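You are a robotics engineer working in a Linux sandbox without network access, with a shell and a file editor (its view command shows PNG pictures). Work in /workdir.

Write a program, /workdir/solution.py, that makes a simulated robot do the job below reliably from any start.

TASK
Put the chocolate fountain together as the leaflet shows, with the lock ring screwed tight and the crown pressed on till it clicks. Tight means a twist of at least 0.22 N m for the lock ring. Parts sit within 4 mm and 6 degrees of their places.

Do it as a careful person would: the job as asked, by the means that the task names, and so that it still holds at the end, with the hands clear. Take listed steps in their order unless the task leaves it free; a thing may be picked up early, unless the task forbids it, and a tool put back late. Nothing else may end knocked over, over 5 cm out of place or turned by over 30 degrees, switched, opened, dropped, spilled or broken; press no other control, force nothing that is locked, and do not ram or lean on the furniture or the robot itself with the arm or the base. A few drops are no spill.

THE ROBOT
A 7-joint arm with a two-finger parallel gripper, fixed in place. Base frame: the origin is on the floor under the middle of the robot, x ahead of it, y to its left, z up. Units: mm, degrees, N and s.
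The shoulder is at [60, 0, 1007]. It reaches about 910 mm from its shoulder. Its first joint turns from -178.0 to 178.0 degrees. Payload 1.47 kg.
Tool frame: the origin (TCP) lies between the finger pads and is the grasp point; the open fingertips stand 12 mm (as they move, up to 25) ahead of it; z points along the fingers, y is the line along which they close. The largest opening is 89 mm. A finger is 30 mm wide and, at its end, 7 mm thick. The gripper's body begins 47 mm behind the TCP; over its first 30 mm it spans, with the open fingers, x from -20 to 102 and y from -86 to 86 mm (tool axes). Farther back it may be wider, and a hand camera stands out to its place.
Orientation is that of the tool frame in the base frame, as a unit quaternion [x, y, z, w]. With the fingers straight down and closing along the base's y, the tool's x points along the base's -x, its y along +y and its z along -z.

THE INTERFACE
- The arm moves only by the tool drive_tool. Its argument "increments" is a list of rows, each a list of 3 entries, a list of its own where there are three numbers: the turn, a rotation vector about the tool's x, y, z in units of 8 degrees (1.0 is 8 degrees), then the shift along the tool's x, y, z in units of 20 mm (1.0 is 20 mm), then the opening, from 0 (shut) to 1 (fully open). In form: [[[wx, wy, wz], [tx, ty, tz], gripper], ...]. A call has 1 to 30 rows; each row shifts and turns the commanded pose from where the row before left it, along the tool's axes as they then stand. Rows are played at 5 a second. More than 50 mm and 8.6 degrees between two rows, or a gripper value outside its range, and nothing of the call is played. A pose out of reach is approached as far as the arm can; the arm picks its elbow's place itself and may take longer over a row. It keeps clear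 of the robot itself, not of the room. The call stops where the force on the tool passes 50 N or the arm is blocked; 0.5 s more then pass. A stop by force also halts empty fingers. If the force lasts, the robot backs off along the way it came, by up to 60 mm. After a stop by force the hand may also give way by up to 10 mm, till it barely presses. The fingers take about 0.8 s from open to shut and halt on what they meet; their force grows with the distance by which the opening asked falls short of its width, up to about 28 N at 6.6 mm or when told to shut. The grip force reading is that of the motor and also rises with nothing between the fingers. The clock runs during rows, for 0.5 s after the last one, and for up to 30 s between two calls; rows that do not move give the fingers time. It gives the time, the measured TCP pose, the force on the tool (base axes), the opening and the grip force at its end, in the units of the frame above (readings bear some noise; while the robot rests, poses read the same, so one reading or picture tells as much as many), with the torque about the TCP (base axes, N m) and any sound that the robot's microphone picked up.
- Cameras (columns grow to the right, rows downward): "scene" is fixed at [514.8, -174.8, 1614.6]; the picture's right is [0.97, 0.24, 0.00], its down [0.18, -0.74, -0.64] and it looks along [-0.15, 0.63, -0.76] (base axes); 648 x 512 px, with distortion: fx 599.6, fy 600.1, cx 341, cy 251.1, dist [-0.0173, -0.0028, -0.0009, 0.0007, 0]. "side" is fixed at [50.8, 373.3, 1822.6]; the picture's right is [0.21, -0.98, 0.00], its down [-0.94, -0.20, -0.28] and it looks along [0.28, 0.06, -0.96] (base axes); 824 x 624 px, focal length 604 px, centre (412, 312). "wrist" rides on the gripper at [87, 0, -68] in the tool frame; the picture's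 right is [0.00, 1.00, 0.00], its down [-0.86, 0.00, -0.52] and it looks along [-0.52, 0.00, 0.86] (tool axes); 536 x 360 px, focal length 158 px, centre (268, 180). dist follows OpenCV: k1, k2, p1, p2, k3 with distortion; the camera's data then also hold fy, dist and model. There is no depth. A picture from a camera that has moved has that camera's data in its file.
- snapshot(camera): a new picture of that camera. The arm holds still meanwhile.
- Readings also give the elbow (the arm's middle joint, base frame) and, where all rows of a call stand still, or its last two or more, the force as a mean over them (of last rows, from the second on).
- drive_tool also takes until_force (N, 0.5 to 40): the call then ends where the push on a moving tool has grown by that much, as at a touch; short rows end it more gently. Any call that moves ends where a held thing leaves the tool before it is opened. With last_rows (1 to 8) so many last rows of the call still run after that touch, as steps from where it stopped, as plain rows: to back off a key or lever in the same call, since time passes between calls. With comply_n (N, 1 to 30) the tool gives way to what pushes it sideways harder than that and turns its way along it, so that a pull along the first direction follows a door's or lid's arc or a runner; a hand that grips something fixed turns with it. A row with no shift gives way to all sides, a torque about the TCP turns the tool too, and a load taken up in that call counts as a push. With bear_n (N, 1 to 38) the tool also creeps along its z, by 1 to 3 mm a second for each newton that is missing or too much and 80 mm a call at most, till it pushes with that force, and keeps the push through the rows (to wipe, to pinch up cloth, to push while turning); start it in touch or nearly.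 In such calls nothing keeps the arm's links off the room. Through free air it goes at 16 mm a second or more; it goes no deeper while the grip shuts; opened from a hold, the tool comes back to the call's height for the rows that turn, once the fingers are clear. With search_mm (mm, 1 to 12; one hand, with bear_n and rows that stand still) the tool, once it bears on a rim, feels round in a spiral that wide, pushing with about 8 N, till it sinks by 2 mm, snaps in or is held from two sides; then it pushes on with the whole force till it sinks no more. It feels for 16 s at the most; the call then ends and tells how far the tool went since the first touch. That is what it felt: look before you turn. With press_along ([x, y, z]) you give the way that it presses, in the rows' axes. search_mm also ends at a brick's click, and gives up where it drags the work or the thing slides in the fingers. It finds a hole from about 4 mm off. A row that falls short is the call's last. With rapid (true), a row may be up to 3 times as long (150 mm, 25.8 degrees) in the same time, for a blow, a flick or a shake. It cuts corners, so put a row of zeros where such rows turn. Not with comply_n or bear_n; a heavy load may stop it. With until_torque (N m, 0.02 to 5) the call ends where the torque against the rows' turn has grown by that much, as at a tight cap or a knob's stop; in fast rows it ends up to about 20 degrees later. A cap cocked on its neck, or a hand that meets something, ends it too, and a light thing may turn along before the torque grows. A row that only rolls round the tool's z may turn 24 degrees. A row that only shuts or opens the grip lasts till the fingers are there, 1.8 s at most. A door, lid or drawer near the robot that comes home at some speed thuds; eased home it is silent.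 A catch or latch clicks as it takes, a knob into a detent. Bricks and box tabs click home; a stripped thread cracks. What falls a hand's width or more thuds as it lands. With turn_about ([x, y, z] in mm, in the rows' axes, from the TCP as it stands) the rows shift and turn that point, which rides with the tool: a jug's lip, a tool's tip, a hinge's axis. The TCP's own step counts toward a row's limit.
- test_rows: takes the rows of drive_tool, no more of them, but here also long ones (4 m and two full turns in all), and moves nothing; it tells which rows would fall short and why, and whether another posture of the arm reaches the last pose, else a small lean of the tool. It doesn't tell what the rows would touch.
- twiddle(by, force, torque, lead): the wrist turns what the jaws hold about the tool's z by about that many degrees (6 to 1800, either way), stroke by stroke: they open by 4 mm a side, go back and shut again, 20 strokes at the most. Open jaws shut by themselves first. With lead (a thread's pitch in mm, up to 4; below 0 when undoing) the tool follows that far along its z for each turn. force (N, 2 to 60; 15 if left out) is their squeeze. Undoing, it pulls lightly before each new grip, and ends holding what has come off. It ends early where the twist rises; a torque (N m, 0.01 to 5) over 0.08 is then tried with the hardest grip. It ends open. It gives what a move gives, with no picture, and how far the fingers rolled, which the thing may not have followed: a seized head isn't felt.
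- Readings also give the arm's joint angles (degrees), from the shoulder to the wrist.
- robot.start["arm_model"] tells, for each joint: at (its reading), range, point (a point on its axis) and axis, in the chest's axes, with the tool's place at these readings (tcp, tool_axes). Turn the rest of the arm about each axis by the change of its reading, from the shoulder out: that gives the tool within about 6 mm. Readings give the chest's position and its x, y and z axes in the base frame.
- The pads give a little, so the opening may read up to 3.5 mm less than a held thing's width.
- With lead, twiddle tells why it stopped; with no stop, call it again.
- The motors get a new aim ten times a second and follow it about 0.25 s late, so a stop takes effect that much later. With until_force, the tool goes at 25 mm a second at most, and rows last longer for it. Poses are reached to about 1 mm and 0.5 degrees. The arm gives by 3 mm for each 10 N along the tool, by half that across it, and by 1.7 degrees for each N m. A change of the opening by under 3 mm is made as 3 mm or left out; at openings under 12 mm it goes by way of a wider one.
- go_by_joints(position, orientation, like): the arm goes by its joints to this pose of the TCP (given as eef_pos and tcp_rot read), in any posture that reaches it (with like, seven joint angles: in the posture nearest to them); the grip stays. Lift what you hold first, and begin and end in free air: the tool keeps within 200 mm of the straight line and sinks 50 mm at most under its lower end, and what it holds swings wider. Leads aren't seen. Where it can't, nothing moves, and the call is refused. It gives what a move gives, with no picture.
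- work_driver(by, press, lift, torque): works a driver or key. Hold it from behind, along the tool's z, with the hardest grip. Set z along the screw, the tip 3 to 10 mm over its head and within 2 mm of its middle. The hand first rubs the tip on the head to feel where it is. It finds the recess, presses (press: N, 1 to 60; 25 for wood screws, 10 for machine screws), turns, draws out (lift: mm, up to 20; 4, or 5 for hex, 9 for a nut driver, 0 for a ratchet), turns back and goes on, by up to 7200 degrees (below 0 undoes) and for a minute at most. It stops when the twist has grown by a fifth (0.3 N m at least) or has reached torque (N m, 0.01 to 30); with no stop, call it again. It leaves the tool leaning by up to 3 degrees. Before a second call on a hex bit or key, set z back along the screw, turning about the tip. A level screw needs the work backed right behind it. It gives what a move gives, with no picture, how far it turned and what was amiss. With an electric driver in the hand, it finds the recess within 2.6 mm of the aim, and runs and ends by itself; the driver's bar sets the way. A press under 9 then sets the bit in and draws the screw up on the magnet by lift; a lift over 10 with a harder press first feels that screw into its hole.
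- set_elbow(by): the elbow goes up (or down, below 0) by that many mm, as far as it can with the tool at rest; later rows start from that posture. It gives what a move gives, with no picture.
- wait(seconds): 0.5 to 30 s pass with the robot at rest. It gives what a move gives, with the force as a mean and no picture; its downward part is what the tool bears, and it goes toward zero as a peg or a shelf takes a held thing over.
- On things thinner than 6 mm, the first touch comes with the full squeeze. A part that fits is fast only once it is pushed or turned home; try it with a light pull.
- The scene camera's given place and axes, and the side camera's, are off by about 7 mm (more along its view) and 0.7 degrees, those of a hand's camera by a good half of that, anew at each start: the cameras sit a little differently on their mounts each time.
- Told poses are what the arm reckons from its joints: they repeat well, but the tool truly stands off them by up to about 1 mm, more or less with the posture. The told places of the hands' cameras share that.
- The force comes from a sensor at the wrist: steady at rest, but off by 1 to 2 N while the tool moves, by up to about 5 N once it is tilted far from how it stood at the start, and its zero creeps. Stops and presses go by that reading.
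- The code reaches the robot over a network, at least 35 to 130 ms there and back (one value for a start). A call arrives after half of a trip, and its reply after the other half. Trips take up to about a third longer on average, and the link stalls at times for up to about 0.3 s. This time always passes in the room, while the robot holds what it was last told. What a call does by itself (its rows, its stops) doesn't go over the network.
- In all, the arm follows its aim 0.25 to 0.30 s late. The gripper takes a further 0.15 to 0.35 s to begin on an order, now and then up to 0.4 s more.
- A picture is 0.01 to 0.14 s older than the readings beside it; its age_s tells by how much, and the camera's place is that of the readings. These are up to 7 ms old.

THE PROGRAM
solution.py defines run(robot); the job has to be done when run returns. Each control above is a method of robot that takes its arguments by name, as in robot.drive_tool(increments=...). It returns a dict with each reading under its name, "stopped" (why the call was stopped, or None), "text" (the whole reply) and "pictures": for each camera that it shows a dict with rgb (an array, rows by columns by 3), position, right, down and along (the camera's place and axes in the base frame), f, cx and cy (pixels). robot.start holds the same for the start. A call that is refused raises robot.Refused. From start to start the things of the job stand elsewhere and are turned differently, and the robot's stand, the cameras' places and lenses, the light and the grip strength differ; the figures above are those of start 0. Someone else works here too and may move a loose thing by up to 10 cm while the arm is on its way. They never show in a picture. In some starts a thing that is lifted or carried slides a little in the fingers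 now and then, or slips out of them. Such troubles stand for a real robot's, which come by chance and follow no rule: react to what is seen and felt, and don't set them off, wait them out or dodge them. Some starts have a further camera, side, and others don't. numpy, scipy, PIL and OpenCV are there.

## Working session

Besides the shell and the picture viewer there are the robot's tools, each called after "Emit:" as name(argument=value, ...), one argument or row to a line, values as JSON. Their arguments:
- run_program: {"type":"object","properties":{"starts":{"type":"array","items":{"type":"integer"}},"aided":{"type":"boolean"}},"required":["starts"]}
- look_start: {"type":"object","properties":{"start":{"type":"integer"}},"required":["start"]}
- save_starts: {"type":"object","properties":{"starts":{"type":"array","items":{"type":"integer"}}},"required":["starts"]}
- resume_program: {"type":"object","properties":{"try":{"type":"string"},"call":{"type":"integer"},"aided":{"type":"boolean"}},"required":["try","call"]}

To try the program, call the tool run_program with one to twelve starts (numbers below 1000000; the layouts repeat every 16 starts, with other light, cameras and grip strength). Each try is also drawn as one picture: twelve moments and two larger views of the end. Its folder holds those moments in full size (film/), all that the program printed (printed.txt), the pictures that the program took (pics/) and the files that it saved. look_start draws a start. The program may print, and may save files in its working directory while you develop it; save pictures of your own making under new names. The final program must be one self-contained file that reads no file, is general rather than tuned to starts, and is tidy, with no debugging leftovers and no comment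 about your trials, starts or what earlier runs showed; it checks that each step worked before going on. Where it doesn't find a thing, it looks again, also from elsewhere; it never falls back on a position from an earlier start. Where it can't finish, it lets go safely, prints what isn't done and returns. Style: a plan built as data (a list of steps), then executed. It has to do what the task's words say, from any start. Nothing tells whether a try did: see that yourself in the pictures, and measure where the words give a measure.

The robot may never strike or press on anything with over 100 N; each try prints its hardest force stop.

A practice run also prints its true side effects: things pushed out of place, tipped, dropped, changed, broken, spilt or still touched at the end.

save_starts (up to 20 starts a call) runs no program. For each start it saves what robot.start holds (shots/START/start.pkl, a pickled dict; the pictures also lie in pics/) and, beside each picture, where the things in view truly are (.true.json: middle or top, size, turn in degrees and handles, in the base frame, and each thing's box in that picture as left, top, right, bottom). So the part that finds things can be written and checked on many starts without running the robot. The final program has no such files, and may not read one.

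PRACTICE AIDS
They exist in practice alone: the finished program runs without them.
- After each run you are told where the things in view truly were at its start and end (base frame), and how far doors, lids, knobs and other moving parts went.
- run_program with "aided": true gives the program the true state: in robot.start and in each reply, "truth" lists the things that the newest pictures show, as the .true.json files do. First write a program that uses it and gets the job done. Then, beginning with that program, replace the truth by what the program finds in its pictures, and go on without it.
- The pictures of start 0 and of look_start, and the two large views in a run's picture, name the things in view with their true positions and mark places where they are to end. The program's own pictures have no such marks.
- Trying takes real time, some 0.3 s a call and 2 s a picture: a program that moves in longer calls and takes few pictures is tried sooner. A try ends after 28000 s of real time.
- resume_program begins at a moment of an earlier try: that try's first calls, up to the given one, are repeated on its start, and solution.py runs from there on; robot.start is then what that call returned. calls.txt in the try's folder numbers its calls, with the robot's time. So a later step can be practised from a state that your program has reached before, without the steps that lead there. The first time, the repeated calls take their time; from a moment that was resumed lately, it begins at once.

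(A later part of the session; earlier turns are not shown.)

```bash
cd /workdir; ls; ls runs; wc -l src/*.py dev/*.py; cat build.sh; cat src/a_head.py src/b_parts.py
```

```text
__pycache__
build.sh
dev
pics
runs
shots
solution.py
src
start0
tmp
002_start0
003_start1
004_start0
004_start11
004_start12
004_start14
004_start15
004_start2
004_start3
004_start4
004_start5
004_start7
005_start9
   73 src/a_head.py
  142 src/b_parts.py
  187 src/c_vision.py
  136 src/d_arm.py
   72 src/e_plan.py
  132 src/f_scene.py
   76 src/g_route.py
  131 src/h_job.py
   40 dev/cal.py
   52 dev/geo.py
   34 dev/kin_test.py
   46 dev/lib0.py
   23 dev/off.py
   56 dev/rec.py
 1200 total
#!/bin/bash
cd /workdir
if [ "$1" = final ]; then cat src/[a-z]_*.py | grep -v '^\s*dbg(' > solution.py; else cat src/[a-z]_*.py dev/rec.py > solution.py; fi
python3 -m py_compile solution.py && wc -l solution.py
"""Puts the chocolate fountain together in the order of its leaflet.

Every part is a body of revolution, so the hand camera finds it by fitting its circular edges:
on the table, between the fingers and on the fountain.  PLAN lists the steps and run() executes
them.  Lengths are in mm, angles in degrees, forces in N; a pose is a 4 x 4 matrix.
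"""
from dataclasses import dataclass
from itertools import product

import cv2
import numpy as np
from numpy.linalg import inv, norm
from scipy.spatial.transform import Rotation

UP = np.array([0.0, 0.0, 1.0])


class Trouble(Exception):
    """A step did not go as it should."""


# ---------------------------------------------------------------------------------- geometry

def pose(shift=(0, 0, 0), turn=(0, 0, 0)):
    """The pose, or stack of poses, with this position and this rotation vector."""
    shift, turn = np.broadcast_arrays(np.asarray(shift, float), np.asarray(turn, float))
    result = np.zeros(shift.shape[:-1] + (4, 4))
    matrices = Rotation.from_rotvec(np.radians(turn).reshape(-1, 3)).as_matrix()
    result[..., :3, :3] = matrices.reshape(shift.shape + (3,))
    result[..., :3, 3] = shift
    result[..., 3, 3] = 1
    return result


def place_of(frame):
    return frame[..., :3, 3]


def turn_of(frame):
    vectors = Rotation.from_matrix(frame[..., :3, :3].reshape(-1, 3, 3)).as_rotvec(degrees=True)
    return vectors.reshape(frame.shape[:-2] + (3,))


def carry(frame, points):
    """Points given in a frame, in the axes that the frame is given in."""
    return np.asarray(points) @ np.swapaxes(frame[..., :3, :3], -1, -2) + frame[..., None, :3, 3]


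def raised(frame, height):
    return pose(np.multiply.outer(height, UP)) @ frame


def spin(angle):
    return pose(turn=np.multiply.outer(angle, UP))


def wrapped(angle):
    return (angle + 180) % 360 - 180


def heading(vector):
    return np.degrees(np.arctan2(vector[..., 1], vector[..., 0]))


def lean_of(frame):
    return np.degrees(np.arccos(np.clip(frame[2, 2], -1, 1)))


def hand_pose(tilt=0.0, roll=0.0):
    """Fingers down with the camera toward +x; tilt swings the fingertips toward +x."""
    return pose(turn=(180, 0, 0)) @ pose(turn=(0, tilt, 0)) @ pose(turn=(roll, 0, 0))


# ------------------------------------------------------------------------ parts and gripper

@dataclass(frozen=True, eq=False)
class Part:
    """A body of revolution about its z axis, with its foot at z = 0."""

    name: str
    outline: tuple      # corners (radius, z) of its cross-section
    circles: tuple      # those (radius, z) that show as edges in a picture
    flanks: tuple = ()  # cylinders (radius, from z, to z) whose sides show as edges

    @property
    def radius(self):
        return max(r for r, _ in self.outline)

    @property
    def height(self):
        return max(z for _, z in self.outline)

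    def hides(self, points, eye):
        """Which of the points this body hides from the eye."""
        corner = np.array(self.outline, float)
        r0, z0 = corner.T
        dr, dz = (np.roll(corner, -1, 0) - corner).T
        dz = np.where(dz == 0, 0.01, dz)
        ray = eye - points
        length = norm(ray, axis=1, keepdims=True)
        ray = ray / length
        wall, widening = r0 + dr / dz * (points[:, 2:] - z0), dr / dz * ray[:, 2:]
        a = (ray[:, :2] ** 2).sum(1)[:, None] - widening ** 2
        b = (ray[:, :2] * points[:, :2]).sum(1)[:, None] - wall * widening
        c = (points[:, :2] ** 2).sum(1)[:, None] - wall ** 2
        with np.errstate(invalid="ignore", divide="ignore"):
            along = (np.multiply.outer([-1, 1], np.sqrt(b * b - a * c)) - b) / a
            share = (points[:, 2:] + along * ray[:, 2:] - z0) / dz
        return ((along > 1.2) & (along < length) & (share >= 0) & (share <= 1)).any((0, 2))

    def edges(self, eye):
        """Points on the edges that the eye sees, and the edges' directions there."""
        points, ways = [], []
        for r, z in self.circles:
            angle = np.linspace(0, 2 * np.pi, int(10 * r ** 0.5), endpoint=False)
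            points.append(np.c_[r * np.cos(angle), r * np.sin(angle), z + 0 * angle])
            ways.append(np.c_[-np.sin(angle), np.cos(angle), 0 * angle])
        for (r, low, high), side in product(self.flanks, (-1, 1)):
            if norm(eye[:2]) > r + 10:
                angle = np.arctan2(eye[1], eye[0]) + side * np.arccos(r / norm(eye[:2]))
                z = np.arange(low, high, 2.5)[:, None]
                points.append([r * np.cos(angle), r * np.sin(angle), 0] + z * UP)
                ways.append(UP + 0 * z)
        points, ways = np.vstack(points), np.vstack(ways)
        seen = ~self.hides(points, eye)
        return points[seen], ways[seen]

    def distance(self, points):
        """How far points are from the surface."""
        corner = np.array(self.outline, float)
        side = np.roll(corner, -1, 0) - corner
        offset = np.stack([norm(points[..., :2], axis=-1), points[..., 2]], -1)[..., None, :] - corner
        share = np.clip((offset * side).sum(-1) / (side * side).sum(-1), 0, 1)
        return norm(offset - share[..., None] * side, axis=-1).min(-1)


def tier(name, bore, radius):
    collar = bore + 3.5
    return Part(name,
                ((bore, 17), (radius - 3, 0), (radius, 0), (radius, 2), (collar, 20), (collar, 32),
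                 (bore, 32)),
                ((radius, 1.7), (collar, 32), (bore, 32), (bore, 17)))


BASE = Part("base",
            ((0, 0), (65, 0), (65, 7), (62, 50), (57, 58), (16, 58), (16, 76), (13, 76), (13, 95),
             (11, 98), (7, 98), (5, 96), (5, 84), (0, 84)),
            ((57.3, 58.4), (12.2, 96.5), (15.5, 76.5)),
            ((16, 60, 75), (13, 78, 95)))
BASIN = Part("basin",
             ((16.75, 0), (40, 0), (85, 15), (90.5, 42), (87.5, 42), (81.75, 17.5), (16.75, 4)),
             ((90.8, 42), (87.3, 42), (81.6, 17.7), (16.6, 3)))
RING = Part("lock ring",
            ((17, 0), (27, 0), (27, 16), (17, 16)),
            ((26.75, 15.7), (16.8, 15.6), (26.5, 0), (16.8, 0.5)))
TOWER = Part("tower",
             ((13.5, 0), (25, 0), (25, 38), (22, 38), (22, 68), (19, 68), (19, 98), (16, 98),
              (16, 134), (13.5, 134)),
             ((14.5, 133.8), (24.8, 0), (24.7, 38), (21.6, 68), (18.3, 97.5)),
             ((25, 3, 36), (22, 40, 66), (19, 70, 96), (16, 100, 132)))
AUGER = Part("auger",
             ((0, 0), (4, 0), (4, 20), (12, 20), (12, 112), (4, 112), (4, 130), (6, 134), (6, 157),
              (4, 160), (0, 160)),
             ((4.2, 160),),
             ((5.8, 134, 156), (4, 118, 130), (12, 50, 112)))
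CUP = Part("auger's cup", ((0, 0), (16, 0), (16, 40), (0, 40)), ((16, 0), (14.3, 40)), ((16, 3, 38),))
AUGER_IN_CUP = Part("auger", CUP.outline[:3] + ((12, 40),) + AUGER.outline[4:],
                    AUGER.circles + CUP.circles, AUGER.flanks[:2] + CUP.flanks)
LARGE_TIER = tier("large tier", 22.5, 63)
MEDIUM_TIER = tier("medium tier", 19.5, 53)
SMALL_TIER = tier("small tier", 16.5, 43)
CROWN = Part("crown",
             ((16.5, 0), (19.5, 0), (19.5, 12), (27, 27), (24.5, 27), (15.5, 13.5), (7, 13.5),
              (7, 10), (16.5, 10)),
             ((27, 27), (24.5, 27), (15.5, 13.5), (7.2, 12)))
PARTS = (BASE, BASIN, LARGE_TIER, MEDIUM_TIER, SMALL_TIER, RING, CROWN, TOWER, AUGER)

TABLE_HEIGHT = 755.0  # nominal; the survey measures it
TRAY_FLOOR = 6.0      # above the table
FULL_OPENING = 88.8


def fingertip(width):
    """How far ahead of the TCP the fingers end at this opening: they swing on 55 mm links."""
    return np.sqrt(55 ** 2 - (width / 2 - 8.94) ** 2) - 30.04


def gripper_boxes(width):
    """Corners of boxes round what the hand camera sees of the gripper, in the tool's frame."""
    y, z = width / 2, fingertip(width)
    spans = [((-15, 15), (y, y + 8), (z - 40, z)),
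             ((-15, 15), (y + 1, y + 33), (z - 68, z - 42)),
             ((-12, 12), (y + 20, 88), (-90, z - 50)),
             ((-21, 21), (0, 55), (-80, -47))]
    return [np.array(list(product(*span))) * (1, side, 1) for span in spans for side in (-1, 1)]


# Edges of the open gripper that stand out against the room: (from, to) in the tool's frame.
GRIPPER_EDGES = (((-15, 44.85, -22), (-15, 44.85, 7)),
                 ((-10, 45.2, 12), (10, 45.2, 12)),
                 ((14.5, 46.5, 11.3), (14.5, 50, 11.3)),
                 ((15, 52, -1), (15, 52, 8)))


def hand_spheres(width):
    """Spheres (x, y, z, radius) that cover fingers, knuckles, body and camera."""
    y, z = width / 2, fingertip(width)
    paired = np.array([(9, y + 3, z - 6, 7), (-9, y + 3, z - 6, 7), (0, y + 3, z - 25, 13),
                       (0, y + 17, z - 50, 16), (0, y / 3 + 54, -62, 18), (0, 28, -72, 25),
                       (0, 18, -110, 38)])
    single = [(0, 0, -160, 45), (0, 0, -205, 45), (0, 0, -247, 48), (-42, 0, -110, 30),
              (87, 0, -68, 19), (60, 0, -100, 10)]
    return np.vstack([paired, paired * (1, -1, 1, 1), single])
```

```bash
cd /workdir; cat src/c_vision.py src/d_arm.py
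```

```text
# ------------------------------------------------------------------------------------ vision

def camera_pose(picture):
    axes = np.transpose([picture["right"], picture["down"], picture["along"]])
    return pose(picture["position"], Rotation.from_matrix(axes).as_rotvec(degrees=True))


class View:
    """A picture of the hand camera, with the tool's pose and the camera's pose on the tool."""

    def __init__(self, picture, tool, mount, width):
        self.tool, self.mount, self.width = tool, mount, width
        self.focal = picture["f"]
        self.centre = np.array([picture["cx"], picture["cy"]]) - 0.5
        self.rgb = picture["rgb"]
        tones = cv2.GaussianBlur(np.sqrt(self.rgb.astype(np.float32) + 8), (0, 0), 0.5)
        self.slopes = [cv2.Scharr(tones, -1, 1, 0) / 32, cv2.Scharr(tones, -1, 0, 1) / 32]
        self.blind = np.zeros(self.rgb.shape[:2], np.uint8)
        for box in gripper_boxes(width):
            corners = self.pixels(carry(inv(mount), box)).round().astype(np.int32)
            cv2.fillConvexPoly(self.blind, cv2.convexHull(corners), 1)
        self.blind = cv2.dilate(self.blind, np.ones((5, 5)), borderValue=1)

    @property
    def camera(self):
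        return self.tool @ self.mount

    def pixels(self, points):
        return points[..., :2] / np.maximum(points[..., 2:], 5) * self.focal + self.centre

    def project(self, frame, points, ways):
        """Pixels and normals of edge points, whose frame is given in the camera's axes."""
        pixels = self.pixels(carry(frame, points))
        way = self.pixels(carry(frame, points + 0.1 * ways)) - pixels
        return pixels, way[..., ::-1] * (-1, 1) / (norm(way, axis=-1, keepdims=True) + 1e-9)

    def read(self, image, pixels, outside=0):
        grid = pixels.reshape(-1, *pixels.shape[-2:]).astype(np.float32)
        values = cv2.remap(image, grid, None, cv2.INTER_LINEAR, borderValue=outside)
        return values.reshape(pixels.shape[:-1] + image.shape[2:])

    def shows(self, pixels):
        return self.read(self.blind, pixels, outside=1) == 0

    def contrast(self, pixels, normals, strictness=1):
        """How much faster the colour changes along the normals than across them."""
        du, dv = (self.read(slope, pixels) for slope in self.slopes)
        nu, nv = normals[..., :1].astype(np.float32), normals[..., 1:].astype(np.float32)
        along, across = (np.sqrt(np.einsum("...i,...i", d, d)) for d in (du * nu + dv * nv, du * nv - dv * nu))
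        return along - strictness * across

    def evidence(self, pixels, normals):
        """From -1 to 1 for each edge point: how clearly the picture has that edge."""
        contrast = self.contrast(pixels, normals, strictness=1.7)
        return contrast / (np.abs(contrast) + 0.6)

    def nearest_edges(self, pixels, normals, reach):
        """How far along each normal the picture has an edge, and how far to trust it."""
        offsets = np.arange(-reach - 0.5, reach + 0.6, 0.5)
        contrast = self.contrast(pixels[:, None] + offsets[:, None] * normals[:, None], normals[:, None])
        left, middle, right = contrast[:, :-2], contrast[:, 1:-1], contrast[:, 2:]
        peaks = np.where((middle >= left) & (middle > right), np.maximum(middle, 0), 0)
        pick = np.arange(len(pixels)), (peaks * np.exp(-(offsets[1:-1] / reach) ** 2)).argmax(1)
        bend = np.maximum(2 * middle[pick] - left[pick] - right[pick], 1e-6)
        fine = np.clip(0.25 * (right[pick] - left[pick]) / bend, -0.25, 0.25)
        return offsets[1:-1][pick[1]] + fine, peaks[pick] ** 2 / (peaks[pick] ** 2 + 0.15 ** 2)

    def edges_of(self, part, frame, others=()):
        """The edge points of a part at this pose that neither others nor the gripper hide."""
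        eye = place_of(self.camera)
        points, ways = part.edges(carry(inv(frame), [eye])[0])
        world = carry(frame, points)
        seen = self.shows(self.pixels(carry(inv(self.camera), world)))
        for other, where in others:
            if other is not part:
                seen &= ~other.hides(carry(inv(where), world), carry(inv(where), [eye])[0])
        return points[seen], ways[seen]


def fit(sights, spread, reaches=(2.5, 1.5, 1.5, 1.0)):
    """The small corrections that lay model edges on the pictures' edges.

    A sight is (view, points, ways, frame), where frame(corrections) gives the points' frame in
    the camera's axes.  Each correction is held toward zero with its spread.
    """
    spread = np.asarray(spread, float)
    sights = [sight for sight in sights if len(sight[1]) >= 5]
    values = np.zeros(len(spread))
    for reach in reaches if sights else ():
        slopes, offsets, trusts = [], [], []
        for view, points, ways, frame in sights:
            pixels, normals = view.project(frame(values), points, ways)
            nudged = view.pixels(carry(frame(values + 0.01 * np.eye(len(values))), points))
            offset, trust = view.nearest_edges(pixels, normals, reach)
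            slopes.append(((nudged - pixels) * normals).sum(-1).T / 0.01)
            offsets.append(offset)
            trusts.append(trust)
        slope, offset, trust = np.vstack(slopes), np.hstack(offsets), np.hstack(trusts)
        change = np.zeros(len(spread))
        for scale in (reach, reach / 2, reach / 3):
            weighted = slope.T * (2 * trust / (1 + ((offset - slope @ change) / scale) ** 2))
            change = np.linalg.solve(weighted @ slope + np.diag(spread ** -2),
                                     weighted @ offset - values / spread ** 2)
        values = values + change
    return values


def likeness(part, frame, views, others=()):
    """How well the pictures bear out that the part is at this pose: about 0 if not at all."""
    total, count = 0.0, 0.18 * len(views) * len(part.edges(np.array([100, 0, 300]))[0])
    for view in views:
        points, ways = view.edges_of(part, frame, others)
        if len(points):
            total += view.evidence(*view.project(inv(view.camera) @ frame, points, ways)).sum()
            count += len(points)
    return total / count


def refine(things, views, pivot, spread, others=(), reaches=(2.5, 1.5, 1.5, 1.0)):
    """The small motion that brings things, (part, pose) each, to where the pictures show them.

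    spread holds the likely shifts along and turns about the axes of the pivot.
    """
    def motion(values):
        return pivot @ pose(values[..., :3], values[..., 3:]) @ inv(pivot)

    def sight(view, part, frame):
        return (view, *view.edges_of(part, frame, others),
                lambda values: inv(view.camera) @ motion(values) @ frame)

    return motion(fit([sight(view, *thing) for view in views for thing in things], spread, reaches))


def likely_spots(part, views, middle, extent, step, count):
    """The feet of the best matches for an upright part within the extent around a point."""
    offsets = np.arange(-extent, extent + step / 2, step)
    grid = np.stack(np.meshgrid(offsets, offsets, [0]), -1).reshape(-1, 3)
    spots = middle + grid[norm(grid, axis=1) <= extent]
    total, seen = np.zeros(len(spots)), np.full(len(spots), 8.0 * len(views))
    for view in views:
        to_eye = place_of(view.camera) - spots
        zones = (norm(to_eye[:, :2], axis=1) // 30).astype(int)
        middles = view.pixels(carry(inv(view.camera), spots + UP * part.height / 2))
        in_view = (np.abs(middles - view.centre) < view.centre).all(1)
        for zone in np.unique(zones[in_view]):
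            chosen = np.flatnonzero(in_view & (zones == zone))
            points, ways = part.edges(np.array([30 * zone + 15, 0, to_eye[0, 2]]))
            few = np.linspace(0, len(points) - 1, 48).astype(int)
            frames = inv(view.camera) @ pose(spots[chosen]) @ spin(heading(to_eye[chosen]))
            pixels, normals = view.project(*(a.astype(np.float32) for a in (frames, points[few], ways[few])))
            shown = view.shows(pixels)
            total[chosen] += (shown * view.evidence(pixels, normals)).sum(1)
            seen[chosen] += shown.sum(1)
    scores, best = total / seen, []
    while len(best) < count and scores.max() > 0:
        best.append(spots[scores.argmax()])
        scores[norm(spots - best[-1], axis=1) < 3 * step] = 0
    return best


def find(part, views, middle, extent, others=(), taken=()):
    """The pose and likeness of the best match for an upright part, clear of the things taken."""
    matches = [(None, 0.0)]
    step, count = (3.5, 15) if extent > 200 else (2.0, 5) if extent > 20 else (0.7, 2)
    for spot in likely_spots(part, views, middle, extent, step, count):
        if all(norm((spot - place_of(where))[:2]) > other.radius + part.radius / 2 for other, where in taken):
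            frame = pose(spot)
            frame = refine([(part, frame)], views, frame, (3, 3, 0.7, 0.01, 0.01, 0.01), others) @ frame
            matches.append((frame, likeness(part, frame, views, others)))
    return max(matches, key=lambda match: match[1])


def gripper_edges():
    share = np.linspace(0, 1, 10)[:, None]
    ends = [np.array(edge) * (1, side, 1) for edge in GRIPPER_EDGES for side in (-1, 1)]
    return (np.vstack([a + share * (b - a) for a, b in ends]),
            np.vstack([0 * share + (b - a) / norm(b - a) for a, b in ends]))


def mount_from_fingers(views):
    """The camera's pose on the tool, shifted till the open fingers lie where the views show them."""
    offsets = np.arange(-14, 14.1, 1.0)
    mounts = views[0].mount @ pose(list(product(offsets, repeat=3)))
    scores = sum(view.evidence(*view.project(inv(mounts), *gripper_edges())).sum(1) for view in views)
    return mounts[scores.argmax()]


# --------------------------------------------------------------------------------------- arm

class Chain:
    """The arm's kinematics, for stacks of postures."""

    def __init__(self, start):
        model = start["arm_model"]
        chest = pose(start["chest position"])
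        chest[:3, :3] = np.transpose(start["chest axes"])
        self.zero = np.array(model["at"])
        self.limits = np.array(model["range"])
        self.points = carry(chest, model["point"])
        self.axes = np.array(model["axis"]) @ chest[:3, :3].T
        tool_turn = Rotation.from_matrix(np.transpose(model["tool_axes"])).as_rotvec(degrees=True)
        self.tool = chest @ pose(model["tcp"], tool_turn)
        self.shoulder = self.points[0]

    def forward(self, joints):
        """The tool's pose, and a point and the direction of each joint's axis."""
        links = pose(turn=(joints - self.zero)[..., None] * self.axes)
        links[..., :3, 3] = self.points - (links[..., :3, :3] @ self.points[..., None])[..., 0]
        for i in range(1, 7):
            links[..., i, :, :] = links[..., i - 1, :, :] @ links[..., i, :, :]
        points = (links[..., :3, :3] @ self.points[..., None])[..., 0] + place_of(links)
        axes = (links[..., :3, :3] @ self.axes[..., None])[..., 0]
        return links[..., 6, :, :] @ self.tool, points, axes

    def follow(self, joints, target):
        """The postures that least joint motion leads to on a short way to the target poses."""
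        for _ in range(3):
            tool, points, axes = self.forward(joints)
            levers = np.cross(axes, place_of(tool)[:, None] - points) / 300
            jacobian = np.concatenate([levers, axes], -1)
            error = np.concatenate([np.degrees((place_of(target) - place_of(tool)) / 300),
                                    turn_of(target @ inv(tool))], -1)
            normal = jacobian.transpose(0, 2, 1) @ jacobian + 1e-3 * np.eye(6)
            joints = joints + (jacobian @ np.linalg.solve(normal, error[..., None]))[..., 0]
        return joints

    def bearing(self, point):
        return heading(point - self.shoulder)

    def radius(self, point):
        return norm((point - self.shoulder)[..., :2], axis=-1)

    def point_at(self, radius, bearing, height):
        angle = np.radians(bearing)
        return np.stack(np.broadcast_arrays(self.shoulder[0] + radius * np.cos(angle),
                                            self.shoulder[1] + radius * np.sin(angle), height), -1)

    def between(self, first, last, share):
        """The tool part of the way between two poses, on an arc round the shoulder.

        The camera never passes between the hand and the shoulder, where the last joint ends.
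        """
        stances, leans = [], []
        for tool in (first, last):
            point, facing = place_of(tool), heading(tool[..., :3, 1]) + 90
            bearing = self.bearing(point)
            stances.append(np.stack([self.radius(point), bearing, point[..., 2],
                                     wrapped(facing - bearing)], -1))
            leans.append(spin(-facing) @ pose(turn=turn_of(tool)))
        radius, bearing, height, swing = np.moveaxis(
            (1 - share) * stances[0] + share * stances[1], -1, 0)
        lean = leans[0] @ pose(turn=share * turn_of(inv(leans[0]) @ leans[1]))
        return pose(self.point_at(radius, bearing, height)) @ spin(bearing + swing) @ lean


class Arm:
    """Moves the tool and keeps its newest readings."""

    def __init__(self, robot):
        self.robot = robot
        self.chain = Chain(robot.start)
        self.note(robot.start)
        self.opening = min(self.width / FULL_OPENING, 1.0)

    def note(self, reply):
        turn = Rotation.from_quat(reply["tcp_rot"]).as_rotvec(degrees=True)
        self.tool = pose(reply["eef_pos"], turn)
        self.joints = np.array(reply["joint angles"])
        self.force = np.array(reply["ft_force"])
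        self.torque = np.array(reply["wrist_torque"])
        self.width = reply["width"]
        return reply

    def rows(self, poses):
        steps = [inv(first) @ second for first, second in zip([self.tool, *poses], poses)]
        return [[(turn_of(step) / 8).tolist(), (place_of(step) / 20).tolist(), self.opening]
                for step in steps]

    def drive(self, poses, **options):
        """Plays one row for each pose, up to the first stop."""
        rows = self.rows(poses)
        for i in range(0, len(rows), 30):
            reply = self.note(self.robot.drive_tool(increments=rows[i:i + 30], **options))
            if reply["stopped"]:
                break
        return reply

    def line(self, target, step=20.0, **options):
        """Moves straight to the target, by so many mm a row."""
        change = inv(self.tool) @ target
        shift, turn = place_of(change), turn_of(change)
        count = int(max(norm(shift) / step, norm(turn) / 6)) + 1
        shares = np.arange(1, count + 1)[:, None] / count
        return self.drive(list(self.tool @ pose(shares * shift, shares * turn)), **options)

    def travel(self, *targets):
        """Moves through free air by way of the targets, and makes sure that it got there."""
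        poses = []
        for first, last in zip([self.tool, *targets], targets):
            samples = np.array([self.chain.between(first, last, s) for s in np.linspace(0, 1, 9)])
            steps = inv(samples[:-1]) @ samples[1:]
            rows = max(norm(place_of(steps), axis=1).max() / 35, norm(turn_of(steps), axis=1).max() / 8)
            count = int(8 * rows) + 1
            poses += [self.chain.between(first, last, (i + 1) / count) for i in range(count)]
        reply = self.drive(poses)
        miss = inv(self.tool) @ targets[-1]
        if reply["stopped"] or norm(place_of(miss)) > 6 or norm(turn_of(miss)) > 3:
            raise Trouble(reply["stopped"] or "the arm fell short of its aim")

    def unfold(self, target, bearing, swing):
        """Goes to a pose by the joints, into the plain posture with the elbow up."""
        orientation = Rotation.from_matrix(target[:3, :3]).as_quat().tolist()
        self.note(self.robot.go_by_joints(position=place_of(target).tolist(), orientation=orientation,
                                          like=[float(bearing), -20, 0, 120, 0, 50, -float(swing)]))

    def grip(self, width):
        self.opening = min(width / FULL_OPENING, 1.0)
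        self.drive([self.tool])

    def reaches(self, poses):
        return "fall short" not in self.robot.test_rows(increments=self.rows(poses))["text"]
```

```bash
cd /workdir; cat src/e_plan.py src/f_scene.py src/g_route.py
```

```text
# -------------------------------------------------------------------------------------- plan

@dataclass(frozen=True)
class Grip:
    """How the fingers take a part."""

    width: float            # of the part between the pads
    spot: tuple             # (radius, z) of the point of the part that lies midway between them
    tilts: tuple            # of the hand, to choose from
    pad: tuple = (0, 10)    # where the spot lies on the pads: (x, distance from the fingertips)
    roll: float = 0.0       # slope of the gripped wall

    @property
    def opening(self):
        return self.width + 24

    @property
    def contact(self):
        """The spot, in the tool's frame."""
        return pose((self.pad[0], 0, fingertip(self.width) - self.pad[1]))

    def holds(self):
        """The poses of the tool, in the part's frame, to choose from."""
        radius, z = self.spot
        return np.array([pose((0, side * radius, z)) @ hand_pose(tilt, -side * self.roll) @ inv(self.contact)
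                         for tilt in self.tilts for side in ((-1, 1) if radius else (1,))])


@dataclass(frozen=True)
class Step:
    """One picture of the leaflet: a part goes onto the fountain."""

    part: Part
    grip: Grip
    onto: Part              # the part that it is lined up with
    seat: float             # height of its foot over the table when it is home
    stops: tuple            # heights over the seat at which it is looked at and lined up
    mouth: float = 0.0      # z of the place on the part that has to be in line
    finish: str = "lower"   # lower, screw or press


def collar_grip(width, tilt):
    """A tier is held by its collar with the pads' corners, the hand tilted to let the tower pass."""
    return Grip(width, (0, 21.5), (tilt,), pad=(-15, 1))


PLAN = [
    Step(BASIN, Grip(4, (86.7, 32), (0,), roll=12.5), BASE, seat=58, stops=(65, 28)),
    Step(RING, Grip(54, (0, 8), (0,), pad=(0, 0.5)), BASE, seat=62, stops=(55, 24), finish="screw"),
    Step(TOWER, Grip(32, (0, 118), (0, 10, 20, 30)), BASE, seat=78, stops=(70, 28)),
    Step(AUGER, Grip(12, (0, 144), (0, 10, 20, 30)), TOWER, seat=84, stops=(150, 116), mouth=20),
    Step(LARGE_TIER, collar_grip(52, 63), TOWER, seat=99, stops=(150, 104, 38), mouth=17),
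    Step(MEDIUM_TIER, collar_grip(46, 50), TOWER, seat=129, stops=(120, 74, 38), mouth=17),
    Step(SMALL_TIER, collar_grip(40, 45), TOWER, seat=159, stops=(90, 44), mouth=17),
    Step(CROWN, Grip(54, (0, 26.5), (0, 10, 20)), TOWER, seat=202, stops=(55, 18), finish="press"),
]

THREAD_PITCH = 3.0
TIGHTENING_TORQUE = 0.3  # N m
FOUND = 0.18             # least likeness of a part that is really there


LOOKS_LIKE = {AUGER: AUGER_IN_CUP}

# Rounds of viewpoints for finding the parts: (bearing from the middle of the work, distance from
# the shoulder, swing of the camera from straight out, tilt).  Later rounds serve if one is missed.
SWEEPS = [
    [(-36, 450, -50, 30), (-18, 480, 35, 20), (0, 420, 0, 35), (18, 480, -35, 20), (36, 450, 50, 30)],
    [(60, 520, 30, 25), (30, 560, 0, 25), (0, 520, -40, 20), (-30, 560, 0, 25), (-60, 520, -30, 25)],
]


# ------------------------------------------------------------------------------------- scene

class Scene:
    """Where the loose parts and the fountain are, as last seen by the hand camera."""

    def __init__(self, robot, arm):
        self.robot, self.arm = robot, arm
        self.mount = inv(arm.tool) @ camera_pose(robot.start["pictures"]["wrist"])
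        self.table = TABLE_HEIGHT
        self.places = {}
        self.built = [BASE]
        overview = robot.start["pictures"]["scene"]
        distance = (self.table - overview["position"][2]) / overview["along"][2]
        self.bearing = arm.chain.bearing(overview["position"] + distance * overview["along"])

    def look(self):
        picture = self.robot.snapshot(camera="wrist")["pictures"]["wrist"]
        return View(picture, self.arm.tool, self.mount, self.arm.width)

    def things(self, but=None):
        return [(part, frame) for part, frame in self.places.items() if part is not but]

    def fountain(self):
        return [(part, self.places[part]) for part in self.built]

    def top(self, but=None):
        """The height of the tallest thing."""
        return max(frame[2, 3] + part.height for part, frame in self.things(but))

    def seat(self, step):
        """The pose that the step's part has when it is home."""
        axis = carry(self.places[step.onto], [step.onto.height * UP])[0]
        return pose((*axis[:2], self.places[BASE][2, 3] + step.seat))

    def viewpoint(self, offset, radius, swing, tilt):
        height = max(self.table + 255, self.top() + 60 if self.places else 0)
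        bearing = self.bearing + offset
        return pose(self.arm.chain.point_at(radius, bearing, height)) @ spin(bearing + swing) @ hand_pose(tilt)

    def sweep(self, viewpoints):
        views = []
        for viewpoint in viewpoints:
            self.arm.travel(self.viewpoint(*viewpoint))
            views.append(self.look())
        return views

    def survey(self):
        """Finds all parts, and from them where the camera sits on the hand."""
        offset, _, swing, _ = SWEEPS[0][0]
        self.arm.unfold(raised(self.viewpoint(*SWEEPS[0][0]), 50), self.bearing + offset, swing)
        for viewpoints in SWEEPS:
            views = self.sweep(viewpoints)
            self.remount(views, mount_from_fingers(views))
            for _ in range(2):
                self.search([part for part in PARTS if part not in self.places], views)
                self.calibrate(views)
            missing = [part.name for part in PARTS if part not in self.places]
            if not missing:
                return
        raise Trouble("not found: " + ", ".join(missing))

    def remount(self, views, mount):
        self.mount = mount
        for view in views:
            view.mount = mount

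    def search(self, parts, views):
        """Looks for the parts all over the table."""
        for part in parts:
            height = self.table + (0 if part is BASE else TRAY_FLOOR)
            middle = self.arm.chain.point_at(500, self.bearing, height)
            others = self.things(but=part)
            frame, score = find(LOOKS_LIKE.get(part, part), views, middle, 650, others, others)
            dbg("search", part.name, score, None if frame is None else place_of(frame))
            if score > FOUND:
                self.places[part] = pose((*frame[:2, 3], height))

    def calibrate(self, views):
        """Fits the camera's mount, the table's height and the parts' places to all views at once."""
        things = self.things()
        spread = ([(3, 3, 3), (0.6, 0.6, 0.6), (0.3, 0.3, 0.3), (0.01, 0.01, 5)]
                  + [(0.3, 0.3, 0.3)] * len(views) + [(5, 5, 0.1)] * len(things))

        def unpack(values):
            blocks = np.moveaxis(values.reshape(*values.shape[:-1], -1, 3), -2, 0)
            shift, turn, finger_error, table, *rest = blocks
            return (self.mount @ pose(shift, turn), finger_error, rest[:len(views)],
                    [table + move for move in rest[len(views):]])

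        def part_frame(values, i, k):
            mount, _, arm_errors, moves = unpack(values)
            return inv(views[i].tool @ mount) @ pose(moves[k] - arm_errors[i]) @ things[k][1]

        def finger_frame(values):
            mount, finger_error, _, _ = unpack(values)
            return inv(mount) @ pose(finger_error)

        sights = [(view, *gripper_edges(), finger_frame) for view in views]
        for (i, view), (k, (part, frame)) in product(enumerate(views), enumerate(things)):
            edges = view.edges_of(LOOKS_LIKE.get(part, part), frame, self.things(but=part))
            sights.append((view, *edges, lambda values, i=i, k=k: part_frame(values, i, k)))
        mount, _, _, moves = unpack(fit(sights, np.ravel(spread)))
        self.remount(views, mount)
        for (part, frame), move in zip(things, moves):
            self.places[part] = pose(move) @ frame
            self.table += move[2] / len(things)
        dbg("calibrated", place_of(mount), "table", self.table)

    def find_again(self, part, view):
        """Updates where a loose part stands; returns how far it has moved, or None if it is gone."""
        before, others = self.places[part], self.things(but=part)
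        shape = LOOKS_LIKE.get(part, part)
        frame, score = max((find(shape, [view], place_of(before), extent, others, others) for extent in (5, 130)),
                           key=lambda match: match[1])
        dbg("again", part.name, score, None if frame is None else place_of(frame))
        if score < FOUND:
            return None
        self.places[part] = frame
        return norm(place_of(frame - before))

    def follow_fountain(self, view, target, held=()):
        """Updates where the fountain stands, and the target part on it in particular."""
        others = self.things() + list(held)
        motion = refine(self.fountain(), [view], self.places[BASE], (2, 2, 0.7, 0.01, 0.01, 0.01), others)
        for part in self.built:
            self.places[part] = motion @ self.places[part]
        frame = self.places[target]
        self.places[target] = refine([(target, frame)], [view], frame, (0.5, 0.5, 0.15, 0.01, 0.01, 0.01),
                                     others, reaches=(1.5, 1.0)) @ frame
        dbg("fountain", place_of(frame), target.name, place_of(self.places[target]), np.array([likeness(p, f, [view], others) for p, f in self.fountain()]))


# ------------------------------------------------------------------------------------ routes

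@dataclass(frozen=True)
class Route:
    """The poses of the tool on the way of a step."""

    over_part: np.ndarray
    grasp: np.ndarray
    lifted: np.ndarray
    over_seat: np.ndarray
    seated: np.ndarray


def at_height(frames, height):
    return raised(frames, height - frames[..., 2, 3])


def awkwardness(chain, scene, step, joints, aim):
    """For each posture, how near it comes to the end of a joint's range or to touching a thing."""
    def short_of(margin, wanted):
        return (np.maximum(1 - margin / wanted, 0) ** 2).reshape(len(joints), -1).max(1)

    tool, points, axes = chain.forward(joints)
    cost = 3 * norm(place_of(tool - aim), axis=1)
    cost += 20 * short_of(np.minimum(joints - chain.limits[:, 0], chain.limits[:, 1] - joints), 35)
    cost += 20 * short_of(joints[:, 3] - 25, 35) + 4 * short_of(np.abs(joints[:, 5]), 25)
    hand = hand_spheres(step.grip.opening)
    elbow, wrist = points[:, 3], points[:, 5]
    links = [wrist + side * 40 * axes[:, 5] for side in (-1, 1)]
    links += [wrist + share * (elbow - wrist) for share in (0.25, 0.5, 1.0)]
    centres = np.concatenate([carry(tool, hand[:, :3]), np.stack(links, 1)], 1)
    radii = np.r_[hand[:, 3], [55] * len(links)]
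    of_arm = np.arange(len(radii)) >= len(hand)
    cost += 30 * short_of(centres[:, of_arm, 2] - 55 - scene.table, 70)
    column = np.hypot(chain.radius(centres), np.maximum(centres[..., 2] - chain.shoulder[2], 0))
    cost += 30 * short_of(column[:, :-2] - radii[:-2] - 85, 60)
    for part, frame in scene.things(but=step.part):
        gaps = part.distance(carry(inv(frame), centres)) - radii
        cost += 30 * short_of(gaps[:, of_arm], 50)
        if part not in scene.built:
            cost += 40 * short_of(gaps, 25)
    return cost


def plan_route(arm, scene, step):
    """Chooses from which side, and how tilted, the hand takes a part and sets it down."""
    chain, start, seat = arm.chain, scene.places[step.part], scene.seat(step)
    widest = 150 if max(step.grip.tilts) <= 30 else 90
    swings = np.linspace(-widest, widest, 13)
    holds = step.grip.holds()
    choice, first, second = map(np.array, zip(*product(range(len(holds)), swings, swings)))
    grasp = start @ spin(chain.bearing(place_of(start)) + first) @ holds[choice]
    seated = seat @ spin(chain.bearing(place_of(seat)) + second) @ holds[choice]
    cruise = scene.top(but=step.part) + 20
    ways = np.stack([at_height(grasp, scene.top() + 55), grasp, raised(grasp, cruise - start[2, 3]),
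                     raised(seated, cruise - seat[2, 3]), seated], 1)
    joints, here = np.tile(arm.joints, (len(ways), 1)), np.tile(arm.tool, (len(ways), 1, 1))
    cost = 0.05 * np.degrees(np.arccos(-holds[choice, 2, 2]))
    for leg, count in enumerate((12, 6, 3, 12, 4)):
        worst = np.zeros(len(ways))
        for share in np.linspace(0, 1, count + 1)[1:]:
            aim = chain.between(here, ways[:, leg], share)
            before, joints = joints, chain.follow(joints, aim)
            worst = np.maximum(worst, awkwardness(chain, scene, step, joints, aim))
            cost += norm(joints - before, axis=1) / 150
        cost += worst
        here = ways[:, leg]
    for i in np.argsort(cost)[:15]:
        path = [chain.between(a, b, share) for a, b in zip([arm.tool, *ways[i]], ways[i])
                for share in (0.2, 0.4, 0.6, 0.8, 1.0)]
        dbg("route", step.part.name, choice[i], first[i], second[i], cost[i], joints[i].round())
        if arm.reaches(path):
            return Route(*ways[i])
    raise Trouble(f"the {step.part.name} is out of reach")
```

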